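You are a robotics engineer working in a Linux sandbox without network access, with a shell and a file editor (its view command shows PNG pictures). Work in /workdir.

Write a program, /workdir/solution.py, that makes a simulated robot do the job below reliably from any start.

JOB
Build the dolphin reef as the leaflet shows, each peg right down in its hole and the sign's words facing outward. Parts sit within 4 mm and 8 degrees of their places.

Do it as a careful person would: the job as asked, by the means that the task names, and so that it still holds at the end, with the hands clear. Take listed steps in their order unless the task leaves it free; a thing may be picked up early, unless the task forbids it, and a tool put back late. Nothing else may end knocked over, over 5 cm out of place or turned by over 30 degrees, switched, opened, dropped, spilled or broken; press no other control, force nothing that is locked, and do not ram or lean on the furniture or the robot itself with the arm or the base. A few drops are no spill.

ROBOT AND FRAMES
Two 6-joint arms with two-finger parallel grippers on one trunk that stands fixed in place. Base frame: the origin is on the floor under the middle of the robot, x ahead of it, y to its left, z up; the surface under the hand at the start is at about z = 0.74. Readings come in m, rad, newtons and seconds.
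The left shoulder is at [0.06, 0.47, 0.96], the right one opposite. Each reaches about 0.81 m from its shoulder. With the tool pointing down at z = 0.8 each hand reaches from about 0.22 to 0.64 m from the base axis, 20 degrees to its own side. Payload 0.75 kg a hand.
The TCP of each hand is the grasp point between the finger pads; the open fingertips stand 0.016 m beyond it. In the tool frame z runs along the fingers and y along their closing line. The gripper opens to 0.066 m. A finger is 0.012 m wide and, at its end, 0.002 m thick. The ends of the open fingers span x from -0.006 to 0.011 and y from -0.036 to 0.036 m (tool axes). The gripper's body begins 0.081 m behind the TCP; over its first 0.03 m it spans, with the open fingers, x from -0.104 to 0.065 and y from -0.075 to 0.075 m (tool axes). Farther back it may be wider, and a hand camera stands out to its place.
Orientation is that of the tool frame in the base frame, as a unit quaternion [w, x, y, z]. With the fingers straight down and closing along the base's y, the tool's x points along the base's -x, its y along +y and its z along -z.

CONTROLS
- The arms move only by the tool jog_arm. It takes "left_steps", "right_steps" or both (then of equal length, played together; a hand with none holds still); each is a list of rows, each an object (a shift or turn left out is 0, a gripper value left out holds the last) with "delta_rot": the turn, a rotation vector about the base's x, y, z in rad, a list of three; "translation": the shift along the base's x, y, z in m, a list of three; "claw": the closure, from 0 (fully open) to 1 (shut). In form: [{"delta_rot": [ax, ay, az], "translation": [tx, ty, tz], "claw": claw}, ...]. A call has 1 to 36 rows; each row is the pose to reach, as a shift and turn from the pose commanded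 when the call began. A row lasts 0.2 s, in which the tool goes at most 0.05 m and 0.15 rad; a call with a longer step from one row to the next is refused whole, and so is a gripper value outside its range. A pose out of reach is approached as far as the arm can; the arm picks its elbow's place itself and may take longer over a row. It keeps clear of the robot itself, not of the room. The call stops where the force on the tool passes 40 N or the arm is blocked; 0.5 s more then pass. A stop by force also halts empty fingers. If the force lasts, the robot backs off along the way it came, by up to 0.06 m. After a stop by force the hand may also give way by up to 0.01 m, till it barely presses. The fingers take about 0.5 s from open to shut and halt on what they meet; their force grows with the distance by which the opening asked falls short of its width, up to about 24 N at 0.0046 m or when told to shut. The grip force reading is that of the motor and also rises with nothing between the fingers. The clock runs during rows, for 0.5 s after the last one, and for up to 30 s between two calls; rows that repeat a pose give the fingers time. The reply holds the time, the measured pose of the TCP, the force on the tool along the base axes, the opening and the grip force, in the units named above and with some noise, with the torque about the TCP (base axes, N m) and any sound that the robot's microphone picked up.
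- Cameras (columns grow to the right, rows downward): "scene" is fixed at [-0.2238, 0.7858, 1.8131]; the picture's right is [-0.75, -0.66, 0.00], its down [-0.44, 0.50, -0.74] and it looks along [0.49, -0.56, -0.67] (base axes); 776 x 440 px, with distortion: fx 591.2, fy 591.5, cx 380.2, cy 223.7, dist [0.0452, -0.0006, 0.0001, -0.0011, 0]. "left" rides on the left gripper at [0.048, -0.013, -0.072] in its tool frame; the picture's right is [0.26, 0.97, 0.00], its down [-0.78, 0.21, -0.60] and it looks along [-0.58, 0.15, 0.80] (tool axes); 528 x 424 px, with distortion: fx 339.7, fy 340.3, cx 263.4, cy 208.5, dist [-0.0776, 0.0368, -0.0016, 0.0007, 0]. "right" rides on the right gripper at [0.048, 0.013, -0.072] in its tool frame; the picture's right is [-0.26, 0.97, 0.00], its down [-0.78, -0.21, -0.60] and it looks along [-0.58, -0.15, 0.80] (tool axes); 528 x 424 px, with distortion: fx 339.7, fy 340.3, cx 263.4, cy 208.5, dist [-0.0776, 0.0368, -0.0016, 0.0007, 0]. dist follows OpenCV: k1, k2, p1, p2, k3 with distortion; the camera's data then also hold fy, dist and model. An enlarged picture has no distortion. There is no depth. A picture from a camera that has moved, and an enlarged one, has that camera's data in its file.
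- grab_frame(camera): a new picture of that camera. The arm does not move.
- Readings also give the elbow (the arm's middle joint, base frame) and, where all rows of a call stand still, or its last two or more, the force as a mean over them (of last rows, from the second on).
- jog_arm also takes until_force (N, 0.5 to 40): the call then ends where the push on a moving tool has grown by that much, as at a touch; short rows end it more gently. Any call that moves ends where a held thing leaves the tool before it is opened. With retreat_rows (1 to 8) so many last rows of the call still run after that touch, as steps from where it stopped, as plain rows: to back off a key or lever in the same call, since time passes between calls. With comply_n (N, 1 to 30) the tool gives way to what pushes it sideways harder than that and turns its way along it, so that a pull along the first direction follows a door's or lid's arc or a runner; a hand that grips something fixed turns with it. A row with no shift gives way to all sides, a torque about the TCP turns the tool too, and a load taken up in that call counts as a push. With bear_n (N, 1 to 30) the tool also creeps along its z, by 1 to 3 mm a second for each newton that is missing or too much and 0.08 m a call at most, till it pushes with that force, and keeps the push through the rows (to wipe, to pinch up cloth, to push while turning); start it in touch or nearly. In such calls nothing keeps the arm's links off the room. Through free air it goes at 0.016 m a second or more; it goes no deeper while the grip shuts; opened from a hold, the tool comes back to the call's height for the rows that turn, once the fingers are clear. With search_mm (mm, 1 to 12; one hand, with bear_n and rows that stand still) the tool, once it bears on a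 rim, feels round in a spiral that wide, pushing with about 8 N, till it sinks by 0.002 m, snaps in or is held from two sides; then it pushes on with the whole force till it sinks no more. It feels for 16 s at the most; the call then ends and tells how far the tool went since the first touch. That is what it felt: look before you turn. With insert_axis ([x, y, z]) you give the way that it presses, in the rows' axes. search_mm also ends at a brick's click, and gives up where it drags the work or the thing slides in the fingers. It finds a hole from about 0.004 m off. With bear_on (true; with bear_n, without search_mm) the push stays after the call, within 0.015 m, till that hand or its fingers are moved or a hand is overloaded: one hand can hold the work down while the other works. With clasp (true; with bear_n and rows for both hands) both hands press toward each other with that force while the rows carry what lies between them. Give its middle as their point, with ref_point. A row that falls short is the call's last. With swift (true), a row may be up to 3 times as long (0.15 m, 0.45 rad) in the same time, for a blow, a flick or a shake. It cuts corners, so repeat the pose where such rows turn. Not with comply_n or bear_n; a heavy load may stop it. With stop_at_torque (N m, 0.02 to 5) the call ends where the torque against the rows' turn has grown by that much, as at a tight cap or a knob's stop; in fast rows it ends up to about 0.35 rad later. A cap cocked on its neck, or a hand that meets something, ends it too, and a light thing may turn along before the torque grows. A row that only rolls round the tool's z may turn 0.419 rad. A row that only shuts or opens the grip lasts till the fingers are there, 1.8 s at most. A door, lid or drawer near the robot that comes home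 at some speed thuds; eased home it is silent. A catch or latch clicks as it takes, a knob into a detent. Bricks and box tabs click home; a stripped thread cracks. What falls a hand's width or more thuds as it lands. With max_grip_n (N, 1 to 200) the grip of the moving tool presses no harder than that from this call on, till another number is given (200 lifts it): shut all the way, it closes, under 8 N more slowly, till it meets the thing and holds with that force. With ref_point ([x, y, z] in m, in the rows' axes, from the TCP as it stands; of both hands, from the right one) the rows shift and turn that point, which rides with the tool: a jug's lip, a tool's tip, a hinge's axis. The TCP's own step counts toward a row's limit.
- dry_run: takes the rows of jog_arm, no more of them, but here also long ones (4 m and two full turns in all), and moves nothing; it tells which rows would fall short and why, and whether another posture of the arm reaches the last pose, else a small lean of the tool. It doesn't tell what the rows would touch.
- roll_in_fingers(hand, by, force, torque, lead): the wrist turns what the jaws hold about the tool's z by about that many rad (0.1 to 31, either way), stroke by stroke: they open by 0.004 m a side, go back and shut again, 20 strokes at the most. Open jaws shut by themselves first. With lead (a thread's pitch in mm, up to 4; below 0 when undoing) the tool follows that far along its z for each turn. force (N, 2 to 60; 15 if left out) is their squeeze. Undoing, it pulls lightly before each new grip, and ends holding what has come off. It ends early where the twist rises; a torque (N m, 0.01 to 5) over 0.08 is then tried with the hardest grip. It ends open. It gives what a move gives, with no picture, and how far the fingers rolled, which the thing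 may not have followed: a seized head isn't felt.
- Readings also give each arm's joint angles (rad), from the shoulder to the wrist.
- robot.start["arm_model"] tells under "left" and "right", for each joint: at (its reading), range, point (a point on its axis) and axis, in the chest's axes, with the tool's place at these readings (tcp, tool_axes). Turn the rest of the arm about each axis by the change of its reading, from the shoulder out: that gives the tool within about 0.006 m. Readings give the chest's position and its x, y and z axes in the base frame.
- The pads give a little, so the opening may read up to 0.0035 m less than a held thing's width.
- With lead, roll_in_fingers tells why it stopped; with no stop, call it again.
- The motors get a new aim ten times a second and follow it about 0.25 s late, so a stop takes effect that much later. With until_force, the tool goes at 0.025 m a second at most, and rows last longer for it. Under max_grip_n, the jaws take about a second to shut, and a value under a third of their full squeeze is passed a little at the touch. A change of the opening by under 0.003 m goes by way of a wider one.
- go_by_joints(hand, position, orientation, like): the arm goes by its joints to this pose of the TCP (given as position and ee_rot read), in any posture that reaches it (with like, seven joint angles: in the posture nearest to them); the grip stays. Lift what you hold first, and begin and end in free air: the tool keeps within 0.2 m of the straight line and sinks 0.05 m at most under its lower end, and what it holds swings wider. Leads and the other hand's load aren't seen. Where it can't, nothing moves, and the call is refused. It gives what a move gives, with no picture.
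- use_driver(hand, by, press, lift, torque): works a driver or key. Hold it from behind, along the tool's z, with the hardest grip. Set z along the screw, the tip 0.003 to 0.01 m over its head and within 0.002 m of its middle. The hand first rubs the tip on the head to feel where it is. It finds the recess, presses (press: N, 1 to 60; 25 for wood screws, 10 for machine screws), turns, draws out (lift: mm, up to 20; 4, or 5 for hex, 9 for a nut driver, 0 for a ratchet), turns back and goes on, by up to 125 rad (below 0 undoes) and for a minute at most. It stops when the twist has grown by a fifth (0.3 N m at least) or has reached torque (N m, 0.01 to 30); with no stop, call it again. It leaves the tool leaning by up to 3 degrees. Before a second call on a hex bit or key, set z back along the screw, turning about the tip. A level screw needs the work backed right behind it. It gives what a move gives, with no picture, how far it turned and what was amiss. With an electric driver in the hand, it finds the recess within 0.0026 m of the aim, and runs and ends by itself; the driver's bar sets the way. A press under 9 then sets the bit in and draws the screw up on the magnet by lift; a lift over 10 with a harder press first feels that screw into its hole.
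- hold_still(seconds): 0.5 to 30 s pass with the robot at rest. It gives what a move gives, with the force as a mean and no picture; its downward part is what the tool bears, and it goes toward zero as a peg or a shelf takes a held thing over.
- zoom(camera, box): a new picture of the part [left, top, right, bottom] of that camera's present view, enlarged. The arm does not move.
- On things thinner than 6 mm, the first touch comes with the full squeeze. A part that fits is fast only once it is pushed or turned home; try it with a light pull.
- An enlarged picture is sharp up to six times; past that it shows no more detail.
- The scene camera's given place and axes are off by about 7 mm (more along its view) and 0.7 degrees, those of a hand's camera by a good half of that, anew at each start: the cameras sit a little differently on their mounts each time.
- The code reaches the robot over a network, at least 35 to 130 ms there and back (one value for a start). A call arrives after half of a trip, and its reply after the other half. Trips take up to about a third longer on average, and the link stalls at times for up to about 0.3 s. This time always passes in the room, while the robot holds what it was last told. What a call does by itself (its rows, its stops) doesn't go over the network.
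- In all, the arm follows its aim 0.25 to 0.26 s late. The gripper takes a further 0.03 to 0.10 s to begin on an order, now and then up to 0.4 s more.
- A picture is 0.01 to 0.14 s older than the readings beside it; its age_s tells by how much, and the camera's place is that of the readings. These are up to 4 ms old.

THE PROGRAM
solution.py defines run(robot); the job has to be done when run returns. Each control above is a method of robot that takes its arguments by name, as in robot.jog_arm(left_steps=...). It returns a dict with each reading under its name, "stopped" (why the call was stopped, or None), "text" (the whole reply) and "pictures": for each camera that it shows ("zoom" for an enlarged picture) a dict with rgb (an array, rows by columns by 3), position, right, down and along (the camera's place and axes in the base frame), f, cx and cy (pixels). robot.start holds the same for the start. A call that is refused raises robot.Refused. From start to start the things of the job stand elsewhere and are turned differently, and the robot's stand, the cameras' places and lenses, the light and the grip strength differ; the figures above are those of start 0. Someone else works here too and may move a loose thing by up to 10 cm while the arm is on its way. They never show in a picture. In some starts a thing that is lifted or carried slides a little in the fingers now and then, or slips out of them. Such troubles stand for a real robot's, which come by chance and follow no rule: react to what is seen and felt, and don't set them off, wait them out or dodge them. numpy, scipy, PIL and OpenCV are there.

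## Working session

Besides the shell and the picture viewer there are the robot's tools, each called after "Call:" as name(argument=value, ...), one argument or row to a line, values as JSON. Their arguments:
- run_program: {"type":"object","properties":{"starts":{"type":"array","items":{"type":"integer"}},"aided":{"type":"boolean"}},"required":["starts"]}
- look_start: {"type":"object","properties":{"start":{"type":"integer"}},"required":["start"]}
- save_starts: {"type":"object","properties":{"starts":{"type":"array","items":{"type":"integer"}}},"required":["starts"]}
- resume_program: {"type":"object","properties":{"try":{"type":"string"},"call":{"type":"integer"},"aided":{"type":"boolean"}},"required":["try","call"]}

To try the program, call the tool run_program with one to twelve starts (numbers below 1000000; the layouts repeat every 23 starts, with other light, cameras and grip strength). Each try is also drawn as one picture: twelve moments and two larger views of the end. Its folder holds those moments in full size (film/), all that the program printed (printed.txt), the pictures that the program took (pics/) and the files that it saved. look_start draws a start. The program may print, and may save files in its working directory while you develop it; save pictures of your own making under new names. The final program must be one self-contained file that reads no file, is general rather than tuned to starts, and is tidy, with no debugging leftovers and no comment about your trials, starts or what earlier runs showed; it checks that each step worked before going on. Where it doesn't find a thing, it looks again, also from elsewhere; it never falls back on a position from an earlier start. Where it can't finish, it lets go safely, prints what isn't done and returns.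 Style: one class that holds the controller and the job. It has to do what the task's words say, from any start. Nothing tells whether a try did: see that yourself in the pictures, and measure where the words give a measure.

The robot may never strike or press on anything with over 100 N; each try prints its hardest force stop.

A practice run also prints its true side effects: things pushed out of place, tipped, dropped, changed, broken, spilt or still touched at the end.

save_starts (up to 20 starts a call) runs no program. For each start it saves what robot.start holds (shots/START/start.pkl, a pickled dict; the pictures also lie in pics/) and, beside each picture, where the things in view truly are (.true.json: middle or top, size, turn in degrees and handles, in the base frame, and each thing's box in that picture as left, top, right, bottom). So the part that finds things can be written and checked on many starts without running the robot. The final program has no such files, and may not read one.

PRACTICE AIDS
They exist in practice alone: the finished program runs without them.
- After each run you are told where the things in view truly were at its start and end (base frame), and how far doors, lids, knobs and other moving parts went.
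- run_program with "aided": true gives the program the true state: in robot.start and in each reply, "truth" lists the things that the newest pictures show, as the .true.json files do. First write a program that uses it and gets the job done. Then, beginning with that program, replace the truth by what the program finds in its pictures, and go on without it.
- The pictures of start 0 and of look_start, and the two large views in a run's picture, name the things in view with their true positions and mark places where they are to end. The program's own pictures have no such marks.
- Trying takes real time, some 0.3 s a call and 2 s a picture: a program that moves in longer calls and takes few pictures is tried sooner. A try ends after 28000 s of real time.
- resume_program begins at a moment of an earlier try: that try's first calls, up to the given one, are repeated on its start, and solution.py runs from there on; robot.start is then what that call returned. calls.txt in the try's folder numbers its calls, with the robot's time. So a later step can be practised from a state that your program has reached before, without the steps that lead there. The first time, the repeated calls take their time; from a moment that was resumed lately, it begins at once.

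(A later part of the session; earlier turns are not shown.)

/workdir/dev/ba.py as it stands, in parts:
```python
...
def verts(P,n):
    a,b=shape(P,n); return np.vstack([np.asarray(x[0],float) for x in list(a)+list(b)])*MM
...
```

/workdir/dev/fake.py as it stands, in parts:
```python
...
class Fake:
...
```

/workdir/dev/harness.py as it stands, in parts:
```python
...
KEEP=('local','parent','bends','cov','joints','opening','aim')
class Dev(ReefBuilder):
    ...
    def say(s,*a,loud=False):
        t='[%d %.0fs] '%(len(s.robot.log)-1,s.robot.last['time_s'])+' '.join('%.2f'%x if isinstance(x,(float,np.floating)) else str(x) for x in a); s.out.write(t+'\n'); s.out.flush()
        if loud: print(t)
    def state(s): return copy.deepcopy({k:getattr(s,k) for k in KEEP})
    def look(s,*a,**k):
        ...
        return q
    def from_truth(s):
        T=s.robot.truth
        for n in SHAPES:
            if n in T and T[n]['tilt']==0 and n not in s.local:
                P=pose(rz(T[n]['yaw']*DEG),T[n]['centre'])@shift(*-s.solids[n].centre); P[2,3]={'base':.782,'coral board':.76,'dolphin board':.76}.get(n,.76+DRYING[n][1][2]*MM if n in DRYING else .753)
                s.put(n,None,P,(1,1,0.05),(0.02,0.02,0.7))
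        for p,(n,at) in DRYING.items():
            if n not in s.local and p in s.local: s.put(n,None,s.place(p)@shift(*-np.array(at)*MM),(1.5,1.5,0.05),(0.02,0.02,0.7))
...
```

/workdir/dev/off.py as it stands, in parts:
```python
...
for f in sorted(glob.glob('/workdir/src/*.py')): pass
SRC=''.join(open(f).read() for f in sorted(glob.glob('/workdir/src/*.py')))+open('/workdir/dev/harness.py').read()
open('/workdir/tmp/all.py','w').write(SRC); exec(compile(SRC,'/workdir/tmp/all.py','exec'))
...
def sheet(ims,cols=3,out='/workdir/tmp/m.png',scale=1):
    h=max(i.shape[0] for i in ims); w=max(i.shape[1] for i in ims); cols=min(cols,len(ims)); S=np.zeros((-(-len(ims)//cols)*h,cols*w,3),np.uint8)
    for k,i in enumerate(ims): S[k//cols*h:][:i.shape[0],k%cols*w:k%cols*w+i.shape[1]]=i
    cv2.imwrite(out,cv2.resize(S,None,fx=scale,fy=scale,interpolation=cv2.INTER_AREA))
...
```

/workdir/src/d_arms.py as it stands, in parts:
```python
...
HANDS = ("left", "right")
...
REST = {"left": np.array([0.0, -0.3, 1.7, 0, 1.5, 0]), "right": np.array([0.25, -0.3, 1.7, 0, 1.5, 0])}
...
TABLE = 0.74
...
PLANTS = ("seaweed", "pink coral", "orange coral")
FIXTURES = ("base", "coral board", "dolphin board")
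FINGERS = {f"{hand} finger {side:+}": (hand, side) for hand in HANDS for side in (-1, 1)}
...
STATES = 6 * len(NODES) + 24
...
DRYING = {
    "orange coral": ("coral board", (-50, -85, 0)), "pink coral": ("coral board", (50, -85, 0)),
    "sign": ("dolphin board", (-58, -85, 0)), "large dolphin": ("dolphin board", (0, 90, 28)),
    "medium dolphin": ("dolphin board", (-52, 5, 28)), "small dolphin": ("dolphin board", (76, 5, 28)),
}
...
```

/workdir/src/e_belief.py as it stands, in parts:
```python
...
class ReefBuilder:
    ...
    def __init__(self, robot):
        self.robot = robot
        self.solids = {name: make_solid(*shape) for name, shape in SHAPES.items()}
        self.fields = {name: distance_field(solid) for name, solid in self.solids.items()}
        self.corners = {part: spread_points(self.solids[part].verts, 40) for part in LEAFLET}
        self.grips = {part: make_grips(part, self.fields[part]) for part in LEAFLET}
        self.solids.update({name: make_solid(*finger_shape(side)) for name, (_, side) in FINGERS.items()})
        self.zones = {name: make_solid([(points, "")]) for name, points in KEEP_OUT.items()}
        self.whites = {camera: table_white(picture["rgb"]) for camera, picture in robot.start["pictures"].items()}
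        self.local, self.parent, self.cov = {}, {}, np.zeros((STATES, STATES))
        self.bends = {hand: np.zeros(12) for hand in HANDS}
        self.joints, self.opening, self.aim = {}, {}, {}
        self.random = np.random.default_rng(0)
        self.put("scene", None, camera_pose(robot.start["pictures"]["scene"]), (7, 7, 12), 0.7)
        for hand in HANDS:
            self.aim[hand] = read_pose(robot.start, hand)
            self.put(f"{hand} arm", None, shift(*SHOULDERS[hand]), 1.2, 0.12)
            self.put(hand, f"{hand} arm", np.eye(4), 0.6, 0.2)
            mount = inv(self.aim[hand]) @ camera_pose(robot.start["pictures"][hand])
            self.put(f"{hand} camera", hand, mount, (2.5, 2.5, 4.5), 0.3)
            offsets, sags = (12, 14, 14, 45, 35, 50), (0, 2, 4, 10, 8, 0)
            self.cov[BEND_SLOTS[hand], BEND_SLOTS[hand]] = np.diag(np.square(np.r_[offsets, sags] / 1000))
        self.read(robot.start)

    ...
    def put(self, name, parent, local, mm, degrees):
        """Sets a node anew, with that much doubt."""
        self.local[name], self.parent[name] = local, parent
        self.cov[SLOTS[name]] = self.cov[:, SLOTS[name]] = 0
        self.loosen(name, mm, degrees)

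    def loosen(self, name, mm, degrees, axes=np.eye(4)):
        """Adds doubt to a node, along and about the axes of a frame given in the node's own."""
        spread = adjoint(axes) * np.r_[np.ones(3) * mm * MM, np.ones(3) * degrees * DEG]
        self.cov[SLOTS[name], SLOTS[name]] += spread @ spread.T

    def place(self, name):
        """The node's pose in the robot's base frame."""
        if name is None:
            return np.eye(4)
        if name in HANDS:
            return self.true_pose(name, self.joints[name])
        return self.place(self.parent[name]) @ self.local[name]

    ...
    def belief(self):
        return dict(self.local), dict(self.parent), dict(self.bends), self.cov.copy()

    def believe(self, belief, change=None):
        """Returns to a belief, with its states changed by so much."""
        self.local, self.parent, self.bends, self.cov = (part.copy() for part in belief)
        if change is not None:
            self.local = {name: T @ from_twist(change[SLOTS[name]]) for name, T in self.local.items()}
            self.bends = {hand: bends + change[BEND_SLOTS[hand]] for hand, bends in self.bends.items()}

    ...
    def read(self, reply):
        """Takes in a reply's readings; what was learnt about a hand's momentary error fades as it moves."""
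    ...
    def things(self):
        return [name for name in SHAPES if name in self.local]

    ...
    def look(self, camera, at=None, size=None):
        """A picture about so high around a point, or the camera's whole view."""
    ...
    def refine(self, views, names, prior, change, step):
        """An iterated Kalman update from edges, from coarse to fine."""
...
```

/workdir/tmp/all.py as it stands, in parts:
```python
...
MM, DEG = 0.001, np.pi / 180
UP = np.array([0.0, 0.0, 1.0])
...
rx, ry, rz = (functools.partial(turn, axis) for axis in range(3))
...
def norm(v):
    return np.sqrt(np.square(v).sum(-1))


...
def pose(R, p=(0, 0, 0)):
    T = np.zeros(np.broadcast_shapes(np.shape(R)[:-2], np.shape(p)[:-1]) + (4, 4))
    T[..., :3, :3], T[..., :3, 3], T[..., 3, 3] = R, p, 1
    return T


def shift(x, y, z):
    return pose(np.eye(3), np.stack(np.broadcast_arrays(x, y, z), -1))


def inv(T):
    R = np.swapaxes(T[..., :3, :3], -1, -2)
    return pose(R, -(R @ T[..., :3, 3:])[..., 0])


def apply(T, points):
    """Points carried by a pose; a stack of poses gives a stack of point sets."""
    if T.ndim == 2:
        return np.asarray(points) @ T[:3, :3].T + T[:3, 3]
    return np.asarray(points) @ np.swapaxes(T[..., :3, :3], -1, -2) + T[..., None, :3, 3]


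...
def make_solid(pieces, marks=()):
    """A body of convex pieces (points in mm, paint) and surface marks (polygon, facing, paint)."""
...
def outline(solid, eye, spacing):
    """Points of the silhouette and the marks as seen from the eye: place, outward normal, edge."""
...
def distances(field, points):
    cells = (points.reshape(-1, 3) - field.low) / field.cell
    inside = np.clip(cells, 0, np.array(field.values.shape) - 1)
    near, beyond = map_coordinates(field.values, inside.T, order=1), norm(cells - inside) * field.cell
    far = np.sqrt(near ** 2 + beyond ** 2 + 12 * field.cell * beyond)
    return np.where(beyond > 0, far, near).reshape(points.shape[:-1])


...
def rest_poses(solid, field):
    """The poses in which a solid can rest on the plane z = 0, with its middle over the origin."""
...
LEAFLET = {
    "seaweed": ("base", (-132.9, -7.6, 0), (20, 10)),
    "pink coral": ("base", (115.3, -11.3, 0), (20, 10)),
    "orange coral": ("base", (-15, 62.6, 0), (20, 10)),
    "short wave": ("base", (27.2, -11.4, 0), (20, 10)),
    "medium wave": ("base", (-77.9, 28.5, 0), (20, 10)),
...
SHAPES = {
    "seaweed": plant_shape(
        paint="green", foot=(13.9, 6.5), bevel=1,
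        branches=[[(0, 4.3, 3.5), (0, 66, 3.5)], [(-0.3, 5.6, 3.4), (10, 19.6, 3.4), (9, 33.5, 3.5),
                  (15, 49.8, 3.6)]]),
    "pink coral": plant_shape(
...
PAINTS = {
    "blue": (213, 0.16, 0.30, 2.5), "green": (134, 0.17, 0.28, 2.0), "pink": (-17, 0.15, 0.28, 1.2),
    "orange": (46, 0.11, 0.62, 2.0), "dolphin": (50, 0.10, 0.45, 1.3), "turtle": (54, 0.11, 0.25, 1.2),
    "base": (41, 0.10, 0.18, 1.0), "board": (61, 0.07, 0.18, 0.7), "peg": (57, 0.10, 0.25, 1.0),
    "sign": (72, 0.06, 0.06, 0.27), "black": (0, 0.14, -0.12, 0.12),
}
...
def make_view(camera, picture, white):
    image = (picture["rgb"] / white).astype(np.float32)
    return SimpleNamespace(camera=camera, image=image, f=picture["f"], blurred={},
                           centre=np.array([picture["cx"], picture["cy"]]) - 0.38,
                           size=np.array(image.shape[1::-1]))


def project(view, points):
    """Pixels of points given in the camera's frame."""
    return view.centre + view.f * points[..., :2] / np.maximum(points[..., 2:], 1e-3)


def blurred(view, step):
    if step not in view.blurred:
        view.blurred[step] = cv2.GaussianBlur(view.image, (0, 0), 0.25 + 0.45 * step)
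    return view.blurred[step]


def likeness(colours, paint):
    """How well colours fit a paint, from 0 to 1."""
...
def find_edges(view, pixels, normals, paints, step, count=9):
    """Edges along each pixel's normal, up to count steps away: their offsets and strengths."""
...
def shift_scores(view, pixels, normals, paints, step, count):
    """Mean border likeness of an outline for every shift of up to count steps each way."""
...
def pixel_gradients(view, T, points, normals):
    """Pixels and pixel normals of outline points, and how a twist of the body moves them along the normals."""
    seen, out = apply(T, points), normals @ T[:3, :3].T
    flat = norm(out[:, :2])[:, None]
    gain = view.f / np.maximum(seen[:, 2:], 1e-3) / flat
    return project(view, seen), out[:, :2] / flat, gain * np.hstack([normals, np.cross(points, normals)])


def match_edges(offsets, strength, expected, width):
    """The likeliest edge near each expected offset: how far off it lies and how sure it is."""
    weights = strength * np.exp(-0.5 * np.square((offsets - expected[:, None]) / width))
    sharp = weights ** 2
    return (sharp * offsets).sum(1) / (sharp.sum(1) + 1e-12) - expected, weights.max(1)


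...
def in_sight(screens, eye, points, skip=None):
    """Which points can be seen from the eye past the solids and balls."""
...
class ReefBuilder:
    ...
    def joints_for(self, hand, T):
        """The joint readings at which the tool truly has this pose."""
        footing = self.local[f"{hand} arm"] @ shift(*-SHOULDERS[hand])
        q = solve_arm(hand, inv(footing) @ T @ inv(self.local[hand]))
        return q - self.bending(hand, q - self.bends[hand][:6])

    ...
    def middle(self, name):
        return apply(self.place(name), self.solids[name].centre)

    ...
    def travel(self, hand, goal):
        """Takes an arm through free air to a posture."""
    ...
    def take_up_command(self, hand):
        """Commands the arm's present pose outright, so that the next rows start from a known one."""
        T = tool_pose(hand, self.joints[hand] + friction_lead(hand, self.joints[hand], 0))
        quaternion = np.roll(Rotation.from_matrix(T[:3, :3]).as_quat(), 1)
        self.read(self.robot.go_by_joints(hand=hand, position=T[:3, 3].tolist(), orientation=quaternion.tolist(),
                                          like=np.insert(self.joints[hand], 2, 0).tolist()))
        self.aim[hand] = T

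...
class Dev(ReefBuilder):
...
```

View /workdir/tmp/m.png

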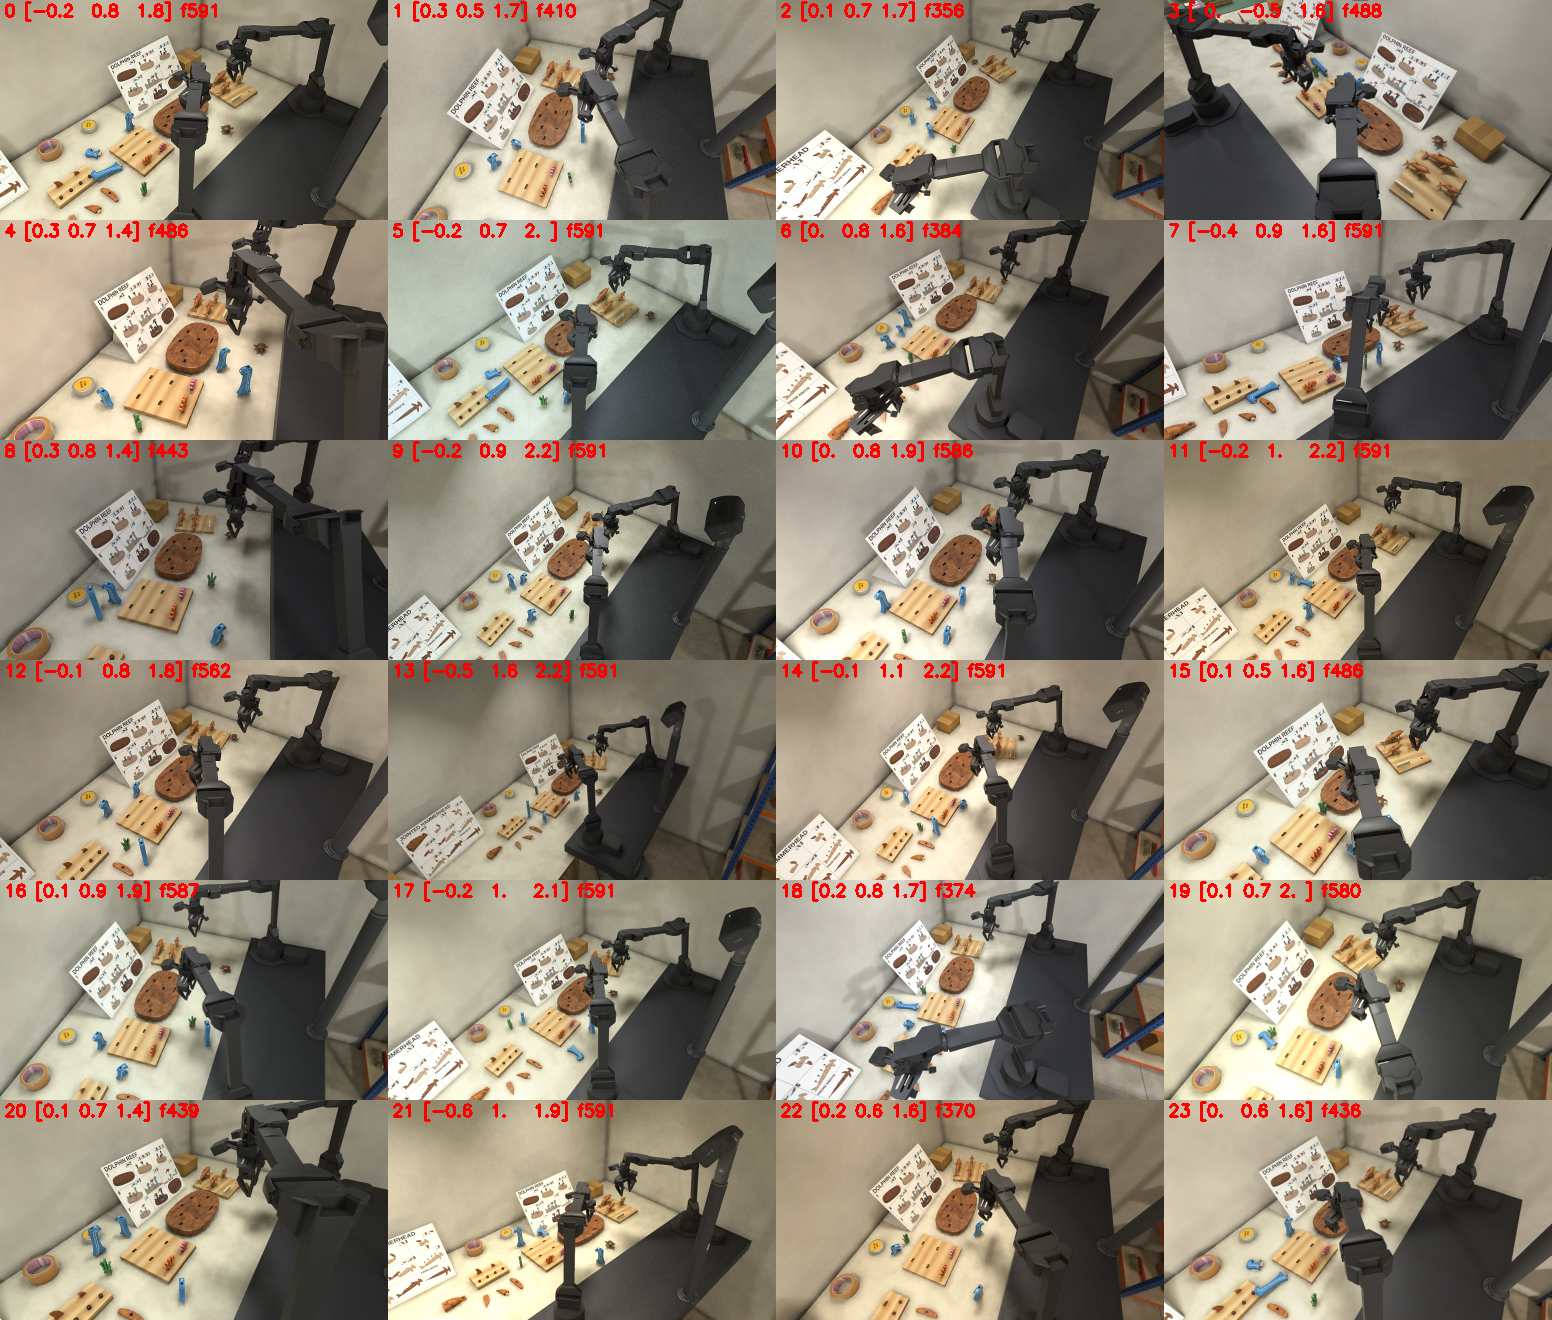

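```bash
cd /workdir && cat > src/h_find.py <<'EOF'

    # ------------------------------------------------------------ finding

    def forget(self, name):
        for child in [child for child in self.things() if self.parent[child] == name]:
            self.forget(child)
        self.local.pop(name, None)
        self.parent.pop(name, None)

    def support(self, point):
        """The height of what lies under a point: a fixture's top or the table."""
        for name in set(FIXTURES) & set(self.local):
            if distances(self.fields[name], apply(inv(self.place(name)), point) * (1, 1, 0) - 0.01 * UP) < 0:
                return self.place(name)[2, 3]
        return TABLE

    def watch(self, camera, part=None, at=None, size=None):
        """Takes a picture and fits the camera to its own fingers and to all that stands still, but for the part."""
        view = self.look(camera, at, size)
        if at is None:
            self.fit([view], [finger for finger, (hand, _) in FINGERS.items() if hand == camera])
        view.qualities = self.fit([view], [n for n in self.things() if n != part and self.parent[n] not in HANDS], 0.3)
        return view

    def blobs(self, view, name):
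        """Places on the bench where the view shows a thing's colour and nothing known accounts for it."""
        solid, camera, cell = self.solids[name], self.place(view.camera), 4 * MM
        grid = np.stack(np.meshgrid(np.arange(0.18, 0.86, cell), np.arange(-0.7, 0.62, cell), [TABLE + 0.02]), -1)[:, :, 0]
        pixels = project(view, apply(inv(camera), grid)).astype(np.float32)
        colours = cv2.remap(blurred(view, 2), pixels.clip(-9, 2000), None, cv2.INTER_LINEAR, None, cv2.BORDER_REPLICATE)
        score = likeness(colours, solid.piece_paints[0]) * np.all((pixels > 0) & (pixels < view.size), -1)
        solids, *balls = self.screens(view.camera)
        if name in LEAFLET:
            around = cv2.medianBlur(colours.clip(0, 255).astype(np.uint8), 25)
            score *= np.minimum(norm(np.log((colours + 15) / (around + 15.0))) / 0.4, 1) ** 2
            solids = {other: solid for other, solid in solids.items() if other not in FIXTURES}
        tinted = score > 0.1
        score[tinted] *= in_sight((solids, *balls), camera[:3, 3], 1.05 * grid[tinted] - 0.05 * camera[:3, 3])
        score, spots = cv2.GaussianBlur(score, (0, 0), 10 if name in FIXTURES else 3.5), []
        while score.max() > 0.2 and len(spots) < 6:
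            spots.append(grid.reshape(-1, 3)[score.argmax()])
            score[norm(grid - spots[-1]) < max(solid.radius, 0.05)] = 0
        return spots

    def guesses(self, view, name, spot):
        """The resting poses near a spot in which a thing's outline fits the view best, with their scores."""
        solid, camera, floor, found = self.solids[name], self.place(view.camera), self.support(spot), []
        eye, screens = camera[:3, 3], self.screens(view.camera)
        step = int(np.clip(view.f / norm(spot - eye) * (6 if name in FIXTURES else 1.6) * MM, 1, 6))

        def centred(T, pixel):
            ray = camera[:3, :3] @ np.r_[pixel - view.centre, view.f]
            return shift(*(eye + ray * (floor + apply(T, solid.centre)[2] - eye[2]) / ray[2])[:2], floor) @ T

        pixel = project(view, apply(inv(camera), spot))
        for rest, yaw in itertools.product(self.rests[name], range(-135, -40, 5) if name in FIXTURES else range(0, 360, 15)):
            T = inv(camera) @ centred(pose(rz(yaw * DEG)) @ rest, pixel)
            points, normals, edges = outline(solid, inv(T)[:3, 3], solid.radius / (20 if name in FIXTURES else 10))
            scores = shift_scores(view, *pixel_gradients(view, T, points, normals)[:2], solid.paint[edges], step, 22)
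            offset = step * (np.array(np.unravel_index(scores.argmax(), scores.shape)[::-1]) - 22)
            found.append((scores.max(), name, centred(pose(rz(yaw * DEG)) @ rest, pixel + offset)))
        return sorted(found, key=lambda guess: -guess[0])[:5]

    def identify(self, view, names, spot):
        """Finds which of some unplaced things the view shows near a spot, and how it lies; gives how well it fits."""
        best = prior = self.belief()
        quality, guesses = 0, [guess for name in names for guess in self.guesses(view, name, spot)]
        for score, name, T in guesses:
            if score > max(0.22, 0.8 * max(guess[0] for guess in guesses)):
                self.believe(prior)
                self.put(name, None, T, 0, 0)
                level, free = pose(T[:3, :3].T, self.solids[name].centre), 0.01 if T[2, 2] > 0.999 else 1
                self.loosen(name, (60, 60, 8 * free), (8 * free, 8 * free, 12), level)
                self.refine([view], [name], self.belief(), np.zeros(STATES), 6)
                fit = self.agreement(view, name)
                if fit > quality:
                    quality, best = fit, self.belief()
        self.believe(best if quality > GOOD_FIT else prior)
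        return quality

    def agreement(self, view, name):
        """How well a thing's outline lies on the view's edges; less where much of it is hidden."""
        trace = self.trace(view, name, self.screens(view.camera))
        if trace is None:
            return 0
        step = int(np.clip(0.7 * MM / trace.pixel_size, 1, 3))
        edges = find_edges(view, trace.pixels, trace.directions, trace.paints, step, 4)
        return match_edges(*edges, np.zeros(len(trace.pixels)), 1.5 * step)[1].mean() * min(1, 0.3 + trace.share)

    def scan(self, camera):
        """Looks for the missing things with one camera, from where it is."""
        view = self.watch(camera)
        for paint in dict.fromkeys(self.solids[name].piece_paints[0] for name in (*FIXTURES, *LEAFLET)):
            tried = []
            while names := [n for n in SHAPES if n not in self.local and self.solids[n].piece_paints[0] == paint]:
                spots = [s for s in self.blobs(view, names[0]) if all(norm(s - other) > 0.04 for other in tried)]
                if not spots or len(tried) > len(names) + 1:
                    break
                tried.append(spots[0])
                self.identify(view if names[0] in FIXTURES else self.look(camera, spots[0], 0.22), names, spots[0])
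EOF
python3 - <<'EOF'
s=open('/workdir/src/e_belief.py').read()
s=s.replace('''        self.solids.update({name: make_solid(*finger''','''        self.rests = {name: rest_poses(solid, self.fields[name]) if name in LEAFLET
                      else [shift(0, 0, -solid.verts[:, 2].min())] for name, solid in self.solids.items()}
        self.solids.update({name: make_solid(*finger''')
open('/workdir/src/e_belief.py','w').write(s)
s=open('/workdir/src/d_arms.py').read()
s+='GOOD_FIT = 0.45\n'
open('/workdir/src/d_arms.py','w').write(s)
EOF
cat > tmp/t.py <<'EOF'
from fake import *
os.chdir('/workdir/tmp'); np.set_printoptions(precision=2)
b=Dev(Fake(0))
for p in LEAFLET: print(p,*[T[2,:3] for T in b.rests[p]])
G=np.stack(np.meshgrid(np.arange(0.85,0.15,-.005),np.arange(0.65,-0.7,-.005),[0.76],indexing='ij'),-1)[:,:,0]
ims=[]
for h,q in [('left',(0.75,0.1,1.15,0,2.0,0.5)),('left',(0.35,-0.1,1.2,0,2.1,0.3)),('left',(0.5,-0.45,1.75,0,2.1,0.3)),('left',(0.6,0.3,0.9,0,1.5,2.9)),('right',(0.7,0.1,1.15,0,2.0,0.5)),('right',(0.25,-0.1,1.3,0,2.1,0.1)),('right',(0.4,-0.45,1.75,0,2.1,0.1)),('right',(0.4,0.3,0.9,0,1.5,2.9))]:
    b.joints=dict(REST); b.joints[h]=np.array(q); C=b.place(h+' camera'); v=make_view(h+' camera',dict(b.robot.start['pictures'][h],f=325),np.ones(3)); px=project(v,apply(inv(C),G)); ok=np.all((px>0)&(px<v.size),-1)
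    ok[ok]=in_sight(b.screens(h+' camera'),C[:3,3],G[ok]); im=np.dstack([ok*200+30]*3).astype(np.uint8); im[10::20]=im[:,10::20]=(90,90,0); im[:,130]=im[70]=(0,0,255)
    print(h,q,C[:3,3],b.place(h)[:3,3]); ims.append(cv2.copyMakeBorder(im,2,2,2,2,0))
sheet(ims,4)
EOF
./py tmp/t.py
```

```text
seaweed [-0. -1.  0.] [0. 1. 0.] [-1.   0.   0.1] [1.  0.  0.1] [0. 0. 1.]
pink coral [-0. -1.  0.] [0. 1. 0.] [0.93 0.   0.38] [-0.93  0.    0.38] [ 0.24  0.   -0.97] [-0.24  0.   -0.97] [ 0.7   0.   -0.71] [-0.7   0.   -0.71] [0. 0. 1.]
orange coral [-0. -1.  0.] [0. 1. 0.] [-0.9   0.    0.43] [0.9  0.   0.43] [-0.35  0.   -0.94] [ 0.35  0.   -0.94] [0. 0. 1.]
short wave [-0. -1.  0.] [0. 1. 0.] [ 0.96  0.   -0.28] [-0.99  0.    0.13] [-0.  0. -1.] [0.57 0.   0.82] [0. 0. 1.]
medium wave [-0. -1.  0.] [0. 1. 0.] [ 0.99  0.   -0.17] [-1.    0.    0.07] [-0.  0. -1.] [-0.37  0.   -0.93] [0. 0. 1.]
tall wave [-0. -1.  0.] [0. 1. 0.] [ 0.99  0.   -0.12] [-1.    0.    0.05] [-0.  0. -1.] [0. 0. 1.]
sign [-0. -1.  0.] [0. 1. 0.] [-0.  0. -1.] [0. 0. 1.] [-1.  0.  0.] [1. 0. 0.]
turtle [-0.09 -0.09 -0.99] [-0.66 -0.21  0.73] [-0.66  0.21  0.73] [ 0.27 -0.56  0.78] [0.27 0.56 0.78] [0.57 0.   0.82] [-0.   -0.53  0.85] [0.   0.53 0.85] [0. 0. 1.]
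small dolphin [ 0.06  0.85 -0.53] [ 0.06 -0.85 -0.53] [-0.6   0.61  0.52] [-0.6  -0.61  0.52] [-0.1   0.76  0.64] [-0.1  -0.76  0.64] [-0.72  0.    0.69] [ 0.8  0.  -0.6] [0. 0. 1.]
medium dolphin [ 0.06 -0.85 -0.53] [ 0.06  0.85 -0.53] [-0.59 -0.5   0.64] [-0.59  0.5   0.64] [-0.14 -0.63  0.76] [-0.66  0.    0.75] [-0.14  0.63  0.76] [0. 0. 1.] [ 0.8  0.  -0.6]
large dolphin [ 0.06 -0.85 -0.53] [ 0.06  0.85 -0.53] [-0.57 -0.39  0.72] [-0.57  0.39  0.72] [-0.61  0.    0.79] [-0.17 -0.5   0.85] [-0.17  0.5   0.85] [-0.05  0.    1.  ] [ 0.8  0.  -0.6] [-0.99 -0.   -0.15]
left (0.75, 0.1, 1.15, 0, 2.0, 0.5) [0.27 0.22 1.22] [0.32 0.23 1.15]
left (0.35, -0.1, 1.2, 0, 2.1, 0.3) [0.28 0.36 1.27] [0.33 0.37 1.2 ]
left (0.5, -0.45, 1.75, 0, 2.1, 0.3) [0.17 0.38 1.22] [0.2  0.39 1.14]
left (0.6, 0.3, 0.9, 0, 1.5, 2.9) [0.49 0.17 1.24] [0.48 0.18 1.16]
right (0.7, 0.1, 1.15, 0, 2.0, 0.5) [ 0.29 -0.23  1.22] [ 0.33 -0.24  1.15]
right (0.25, -0.1, 1.3, 0, 2.1, 0.1) [ 0.29 -0.39  1.25] [ 0.33 -0.4   1.18]
right (0.4, -0.45, 1.75, 0, 2.1, 0.1) [ 0.18 -0.4   1.22] [ 0.21 -0.41  1.14]
right (0.4, 0.3, 0.9, 0, 1.5, 2.9) [ 0.54 -0.27  1.24] [ 0.53 -0.27  1.16]
```

View /workdir/tmp/m.png

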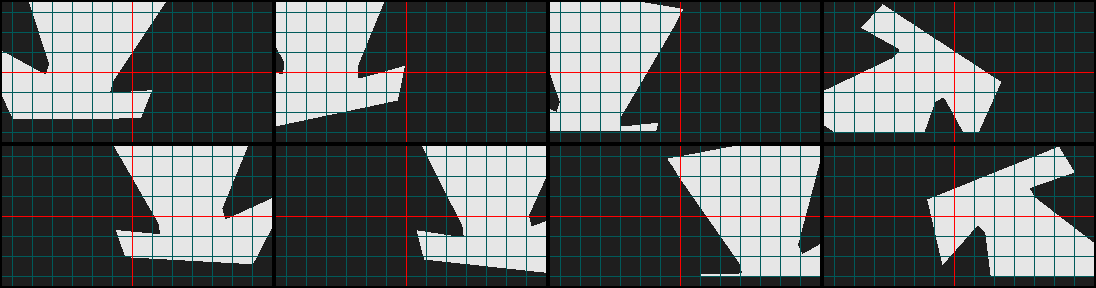

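```bash
cd /workdir && python3 - <<'EOF'
s=open('src/h_find.py').read()
a=s.index('    def scan(')
s=s[:a]+'''    def scan_board(self, camera, board):
        """Looks whether missing parts stand in their holes on a drying board."""
        parts = [part for part, (on, _) in DRYING.items() if on == board and part not in self.local]
        for part in parts:
            self.put(part, board, shift(*np.array(DRYING[part][1]) * MM), (1, 1, 0.3), (1, 1, 1.5))
        if parts:
            view = self.look(camera, self.middle(board), 0.3)
            self.fit([view], [board, *parts])
            for part in [part for part in parts if self.agreement(view, part) < FAIR_FIT]:
                self.forget(part)

    def scan_colour(self, camera, view, names):
        """Looks at the view's blobs for the missing ones of some things that are painted alike."""
        tried = []
        while (names := [name for name in names if name not in self.local]) and len(tried) < len(names) + 2:
            spots = [s for s in self.blobs(view, names[0]) if all(norm(s - other) > 0.04 for other in tried)]
            if not spots:
                break
            if not self.identify(view if names[0] in FIXTURES else self.look(camera, spots[0], 0.22), names, spots[0]):
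                tried.append(spots[0])

    def scan(self, camera):
        """Looks for the missing things with one camera, from where it is."""
        view = self.watch(camera)
        for names in (FIXTURES[:1], FIXTURES[1:]):
            self.scan_colour(camera, view, names)
        for board in FIXTURES[1:]:
            if board in self.local and self.agreement(view, board) > FAIR_FIT:
                self.scan_board(camera, board)
        for paint in PAINTS:
            self.scan_colour(camera, view, [part for part in LEAFLET if self.solids[part].piece_paints[0] == paint])

    def scan_from(self, hand, y, yaw):
        """Looks over the bench with a hand's camera from above its near edge."""
        camera = pose(rz(yaw * DEG) @ ry(146 * DEG) @ rz(-np.pi / 2), (0.2, y, 1.16))
        self.travel(hand, self.joints_for(hand, camera @ inv(self.local[f"{hand} camera"])))
        self.scan(hand)
'''
s=s.replace('''        self.believe(best if quality > GOOD_FIT else prior)
        return quality
''','''        self.believe(best if quality > GOOD_FIT else prior)
        return quality > GOOD_FIT
''').replace('''and how it lies; gives how well it fits."""''','''if any, and how it lies."""''')
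open('src/h_find.py','w').write(s)
s=open('src/d_arms.py').read()
s=s.replace('GOOD_FIT = 0.45\n','''FAIR_FIT, GOOD_FIT = 0.33, 0.45
LOOKOUTS = [("left", 0.11, -22), ("left", 0.26, 0), ("left", 0.43, -3),
            ("right", -0.44, 2), ("right", -0.29, 0), ("right", -0.12, 10)]
''')
open('src/d_arms.py','w').write(s)
s=open('dev/harness.py').read()
s=s.replace('''    def from_truth(s):''','''    def agreement(s,view,name):
        a=super().agreement(view,name); s.ag.append((a,name)); return a
    ag=[]
    def identify(s,view,names,spot):
        st=s.state(); t=time.process_time(); s.ag=[]; ok=super().identify(view,names,spot)
        s.snaps.append(dict(calls=[view.call],names=list(names),spot=spot,before=st,after={k:v for k,v in s.state().items() if k!='cov'},q=sorted(s.ag)[::-1]))
        s.say('  identify#%d'%(len(s.snaps)-1),spot*100,ok,*['%s %.2f'%x[::-1] for x in sorted(s.ag)[::-1][:4]] or [names[0]],'%.1fs'%(time.process_time()-t)); return ok
    def scan_board(s,*a):
        s.ag=[]; super().scan_board(*a)
        if s.ag: s.say('  board',*['%s %.2f'%x[::-1] for x in s.ag])
    def errors(s):
        o=[]
        for n in SHAPES:
            t=s.robot.truth.get(n)
            if n not in s.local: o.append(n+' MISSING'); continue
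            if t is None: o.append(n+' no truth'); continue
            T=s.place(n); e=(s.middle(n)-t['centre'])*1000; dy=(np.arctan2(T[1,0],T[0,0])/DEG-t['yaw']+(90 if n in PLANTS else 180))%(180 if n in PLANTS else 360)-(90 if n in PLANTS else 180); dt=np.arccos(min(T[2,2],1))/DEG-t['tilt']
            if norm(e)>6 or abs(dy)>5 or abs(dt)>5: o.append('%s %s yaw %.0f tilt %.0f/%.0f'%(n,e,dy,dt,t['tilt']))
        return '; '.join(o)
    def from_truth(s):''').replace("def state(s): return copy.deepcopy({k:getattr(s,k) for k in KEEP})","def state(s): return copy.deepcopy({k:getattr(s,k) for k in KEEP})")
open('dev/harness.py','w').write(s)
EOF
cat > dev/e9.py <<'EOF'
def main(b):
    for h in HANDS: b.take_up_command(h)
    b.travel('right',REST['right'])
    for l in LOOKOUTS: b.say(l); b.scan_from(*l)
    b.say(b.errors(),loud=True)
EOF
./mk e9; cat > tmp/t.py <<'EOF'
from fake import *
os.chdir('/workdir/tmp'); np.set_printoptions(precision=2)
b=Dev(Fake(1))
for hand,y,yaw in LOOKOUTS: print(b.joints_for(hand,pose(rz(yaw * DEG) @ ry(146 * DEG) @ rz(-np.pi / 2), (0.2, y, 1.16))@inv(b.local[hand+' camera'])))
b.scan_from(*LOOKOUTS[0]); b.scan('scene'); print(open('dev.txt').read())
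EOF
./py tmp/t.py
```

```text
1496 solution.py
[ 1.53 -0.1   2.05 -1.38  1.07 -1.58]
[ 1.56 -0.44  2.35 -1.25  1.45 -1.51]
[ 1.51 -1.25  2.67 -1.22  1.51 -2.  ]
[ 1.45 -1.27  2.67 -1.21  1.48 -2.04]
[ 1.55 -0.54  2.43 -1.25  1.45 -1.54]
[ 1.56 -0.04  1.97 -1.31  1.28 -1.54]
[4 11s]   fit#0 left camera left finger -1 0.72 [ 3.75  2.74 -3.64 -0.03  0.29  0.09]; left finger +1 0.59 [ 3.64  2.77 -3.68 -0.03  0.29  0.09] 0.1s
[4 11s]   fit#1 left camera  0.0s
[4 11s]   identify#2 [48.8  9.2 76. ] False base 0.13 base 0.11 base 0.07 base 0.07 0.3s
[4 11s]   identify#3 [38.  -6.8 76. ] False base 0.17 base 0.17 base 0.11 base 0.06 0.3s
[4 11s]   identify#4 [66.   7.6 76. ] False base 0.12 base 0.08 base 0.07 base 0.04 0.3s
[4 11s]   identify#5 [36.8 -6.4 76. ] False dolphin board 0.31 dolphin board 0.31 coral board 0.29 dolphin board 0.29 0.5s
[4 11s]   identify#6 [ 48.  -16.8  76. ] False dolphin board 0.33 dolphin board 0.32 dolphin board 0.31 coral board 0.31 0.5s
[4 11s]   identify#7 [ 38.4 -28.8  76. ] False dolphin board 0.32 coral board 0.31 dolphin board 0.31 dolphin board 0.30 0.6s
[4 11s]   identify#8 [85.6 28.  76. ] False coral board 0.2s
[5 11s]   identify#9 [83.6  5.2 76. ] False medium wave 0.30 medium wave 0.29 short wave 0.27 medium wave 0.27 2.3s
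[6 11s]   identify#10 [76.4 -2.4 76. ] False tall wave 0.28 short wave 0.26 tall wave 0.26 tall wave 0.24 2.5s
[7 11s]   identify#11 [77.2  6.  76. ] False short wave 0.39 short wave 0.32 short wave 0.29 short wave 0.26 2.3s
[8 11s]   identify#12 [26.4  1.2 76. ] False short wave 0.43 short wave 0.42 short wave 0.39 short wave 0.36 2.0s
[9 11s]   identify#13 [80.8  0.  76. ] False medium wave 0.28 tall wave 0.26 short wave 0.25 tall wave 0.24 2.7s
[10 11s]   identify#14 [ 52.  -35.2  76. ] False seaweed 0.27 seaweed 0.22 seaweed 0.17 seaweed 0.15 0.7s
[11 11s]   identify#15 [ 47.2 -33.6  76. ] False seaweed 0.29 seaweed 0.25 seaweed 0.23 seaweed 0.21 0.6s
[12 11s]   identify#16 [ 48.4 -38.8  76. ] False seaweed 0.22 seaweed 0.20 seaweed 0.19 seaweed 0.17 0.7s
[13 11s]   identify#17 [ 44.4 -17.2  76. ] False pink coral 0.21 pink coral 0.17 pink coral 0.14 pink coral 0.10 0.9s
[14 11s]   identify#18 [66.8  8.4 76. ] False small dolphin 2.0s
[15 11s]   identify#19 [61.2  2.4 76. ] False small dolphin 0.19 small dolphin 0.14 small dolphin 0.13 2.3s
[16 11s]   identify#20 [56.8  0.  76. ] False small dolphin 0.18 small dolphin 0.16 small dolphin 0.14 2.2s
[17 11s]   identify#21 [66.4  6.4 76. ] False turtle 0.9s
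[18 11s]   identify#22 [62.8  2.8 76. ] False turtle 0.19 turtle 0.17 turtle 0.11 turtle 0.11 1.3s
[19 11s]   identify#23 [58.4  0.  76. ] False turtle 0.17 turtle 0.16 turtle 0.16 turtle 0.16 1.3s
[20 11s]   identify#24 [44.8 22.4 76. ] False sign 0.38 sign 0.33 sign 0.33 sign 0.33 0.7s
[21 11s]   identify#25 [37.6  8.8 76. ] False sign 0.25 sign 0.24 sign 0.20 sign 0.20 0.7s
[22 11s]   identify#26 [42.  17.6 76. ] False sign 0.34 sign 0.31 sign 0.30 sign 0.29 0.7s
[23 11s]   fit#27 scene  0.0s
[23 11s]   fit#28 scene  0.0s
[23 11s]   identify#29 [55.6 -7.2 76. ] True base 0.69 base 0.69 base 0.69 0.3s
[23 11s]   identify#30 [56.  31.2 76. ] True coral board 0.63 coral board 0.63 coral board 0.62 0.3s
[23 11s]   identify#31 [ 55.6 -35.6  76. ] False dolphin board 0.29 dolphin board 0.22 dolphin board 0.22 0.7s
[23 11s]   identify#32 [ 66.8 -24.8  76. ] False dolphin board 0.23 dolphin board 0.23 dolphin board 0.22 dolphin board 0.18 0.3s
[23 11s]   identify#33 [ 69.6 -42.   76. ] False dolphin board 0.23 dolphin board 0.23 dolphin board 0.22 dolphin board 0.17 0.3s
[24 11s]   fit#34 scene coral board 0.69 [-0.6  -0.51  1.96 -0.11  0.04  0.01]; orange coral 0.43 [-0.72 -0.41  2.16 -0.15 -0.05  0.14] 0.0s
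[24 11s]   board orange coral 0.42 pink coral 0.46
[25 11s]   identify#35 [74.4 28.4 76. ] True medium wave 0.54 medium wave 0.51 medium wave 0.50 medium wave 0.46 2.5s
[26 11s]   identify#36 [66.4 18.  76. ] True short wave 0.51 short wave 0.45 short wave 0.31 2.2s
[27 11s]   identify#37 [36.8  4.4 76. ] True tall wave 0.78 tall wave 0.77 tall wave 0.69 tall wave 0.60 1.7s
[28 11s]   identify#38 [36.8 26.4 76. ] True seaweed 0.59 seaweed 0.55 seaweed 0.54 seaweed 0.53 0.9s
[29 11s]   identify#39 [ 68.4 -34.8  76. ] True large dolphin 0.50 small dolphin 0.34 small dolphin 0.31 medium dolphin 0.30 2.2s
[30 11s]   identify#40 [ 60.4 -30.4  76. ] False medium dolphin 0.20 medium dolphin 0.15 small dolphin 0.13 small dolphin 0.00 1.7s
[31 11s]   identify#41 [ 59.2 -41.2  76. ] False medium dolphin 0.33 medium dolphin 0.26 medium dolphin 0.25 medium dolphin 0.25 2.0s
[32 11s]   identify#42 [ 67.2 -34.4  76. ] False small dolphin 0.32 medium dolphin 0.31 medium dolphin 0.29 medium dolphin 0.08 1.9s
[33 11s]   identify#43 [ 60.  -46.4  76. ] False small dolphin 0.44 small dolphin 0.41 medium dolphin 0.31 small dolphin 0.30 2.0s
[34 11s]   identify#44 [ 60.4 -30.4  76. ] False turtle 0.16 turtle 0.00 turtle 0.00 turtle 0.00 1.3s
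[35 11s]   identify#45 [ 58.8 -40.8  76. ] False turtle 0.25 turtle 0.23 turtle 0.23 turtle 0.20 1.4s
[36 11s]   identify#46 [ 49.6 -28.4  76. ] False turtle 0.23 turtle 0.21 turtle 0.12 turtle 0.10 1.4s
[37 11s]   identify#47 [ 48.  -18.4  76. ] False sign 0.28 sign 0.24 sign 0.10 sign 0.00 0.7s
[38 11s]   identify#48 [ 33.2 -11.6  76. ] False sign 0.37 sign 0.35 sign 0.30 sign 0.27 0.9s
[39 11s]   identify#49 [ 50.8 -28.   76. ] False sign 0.20 sign 0.12 sign 0.12 sign 0.11 0.7s
```

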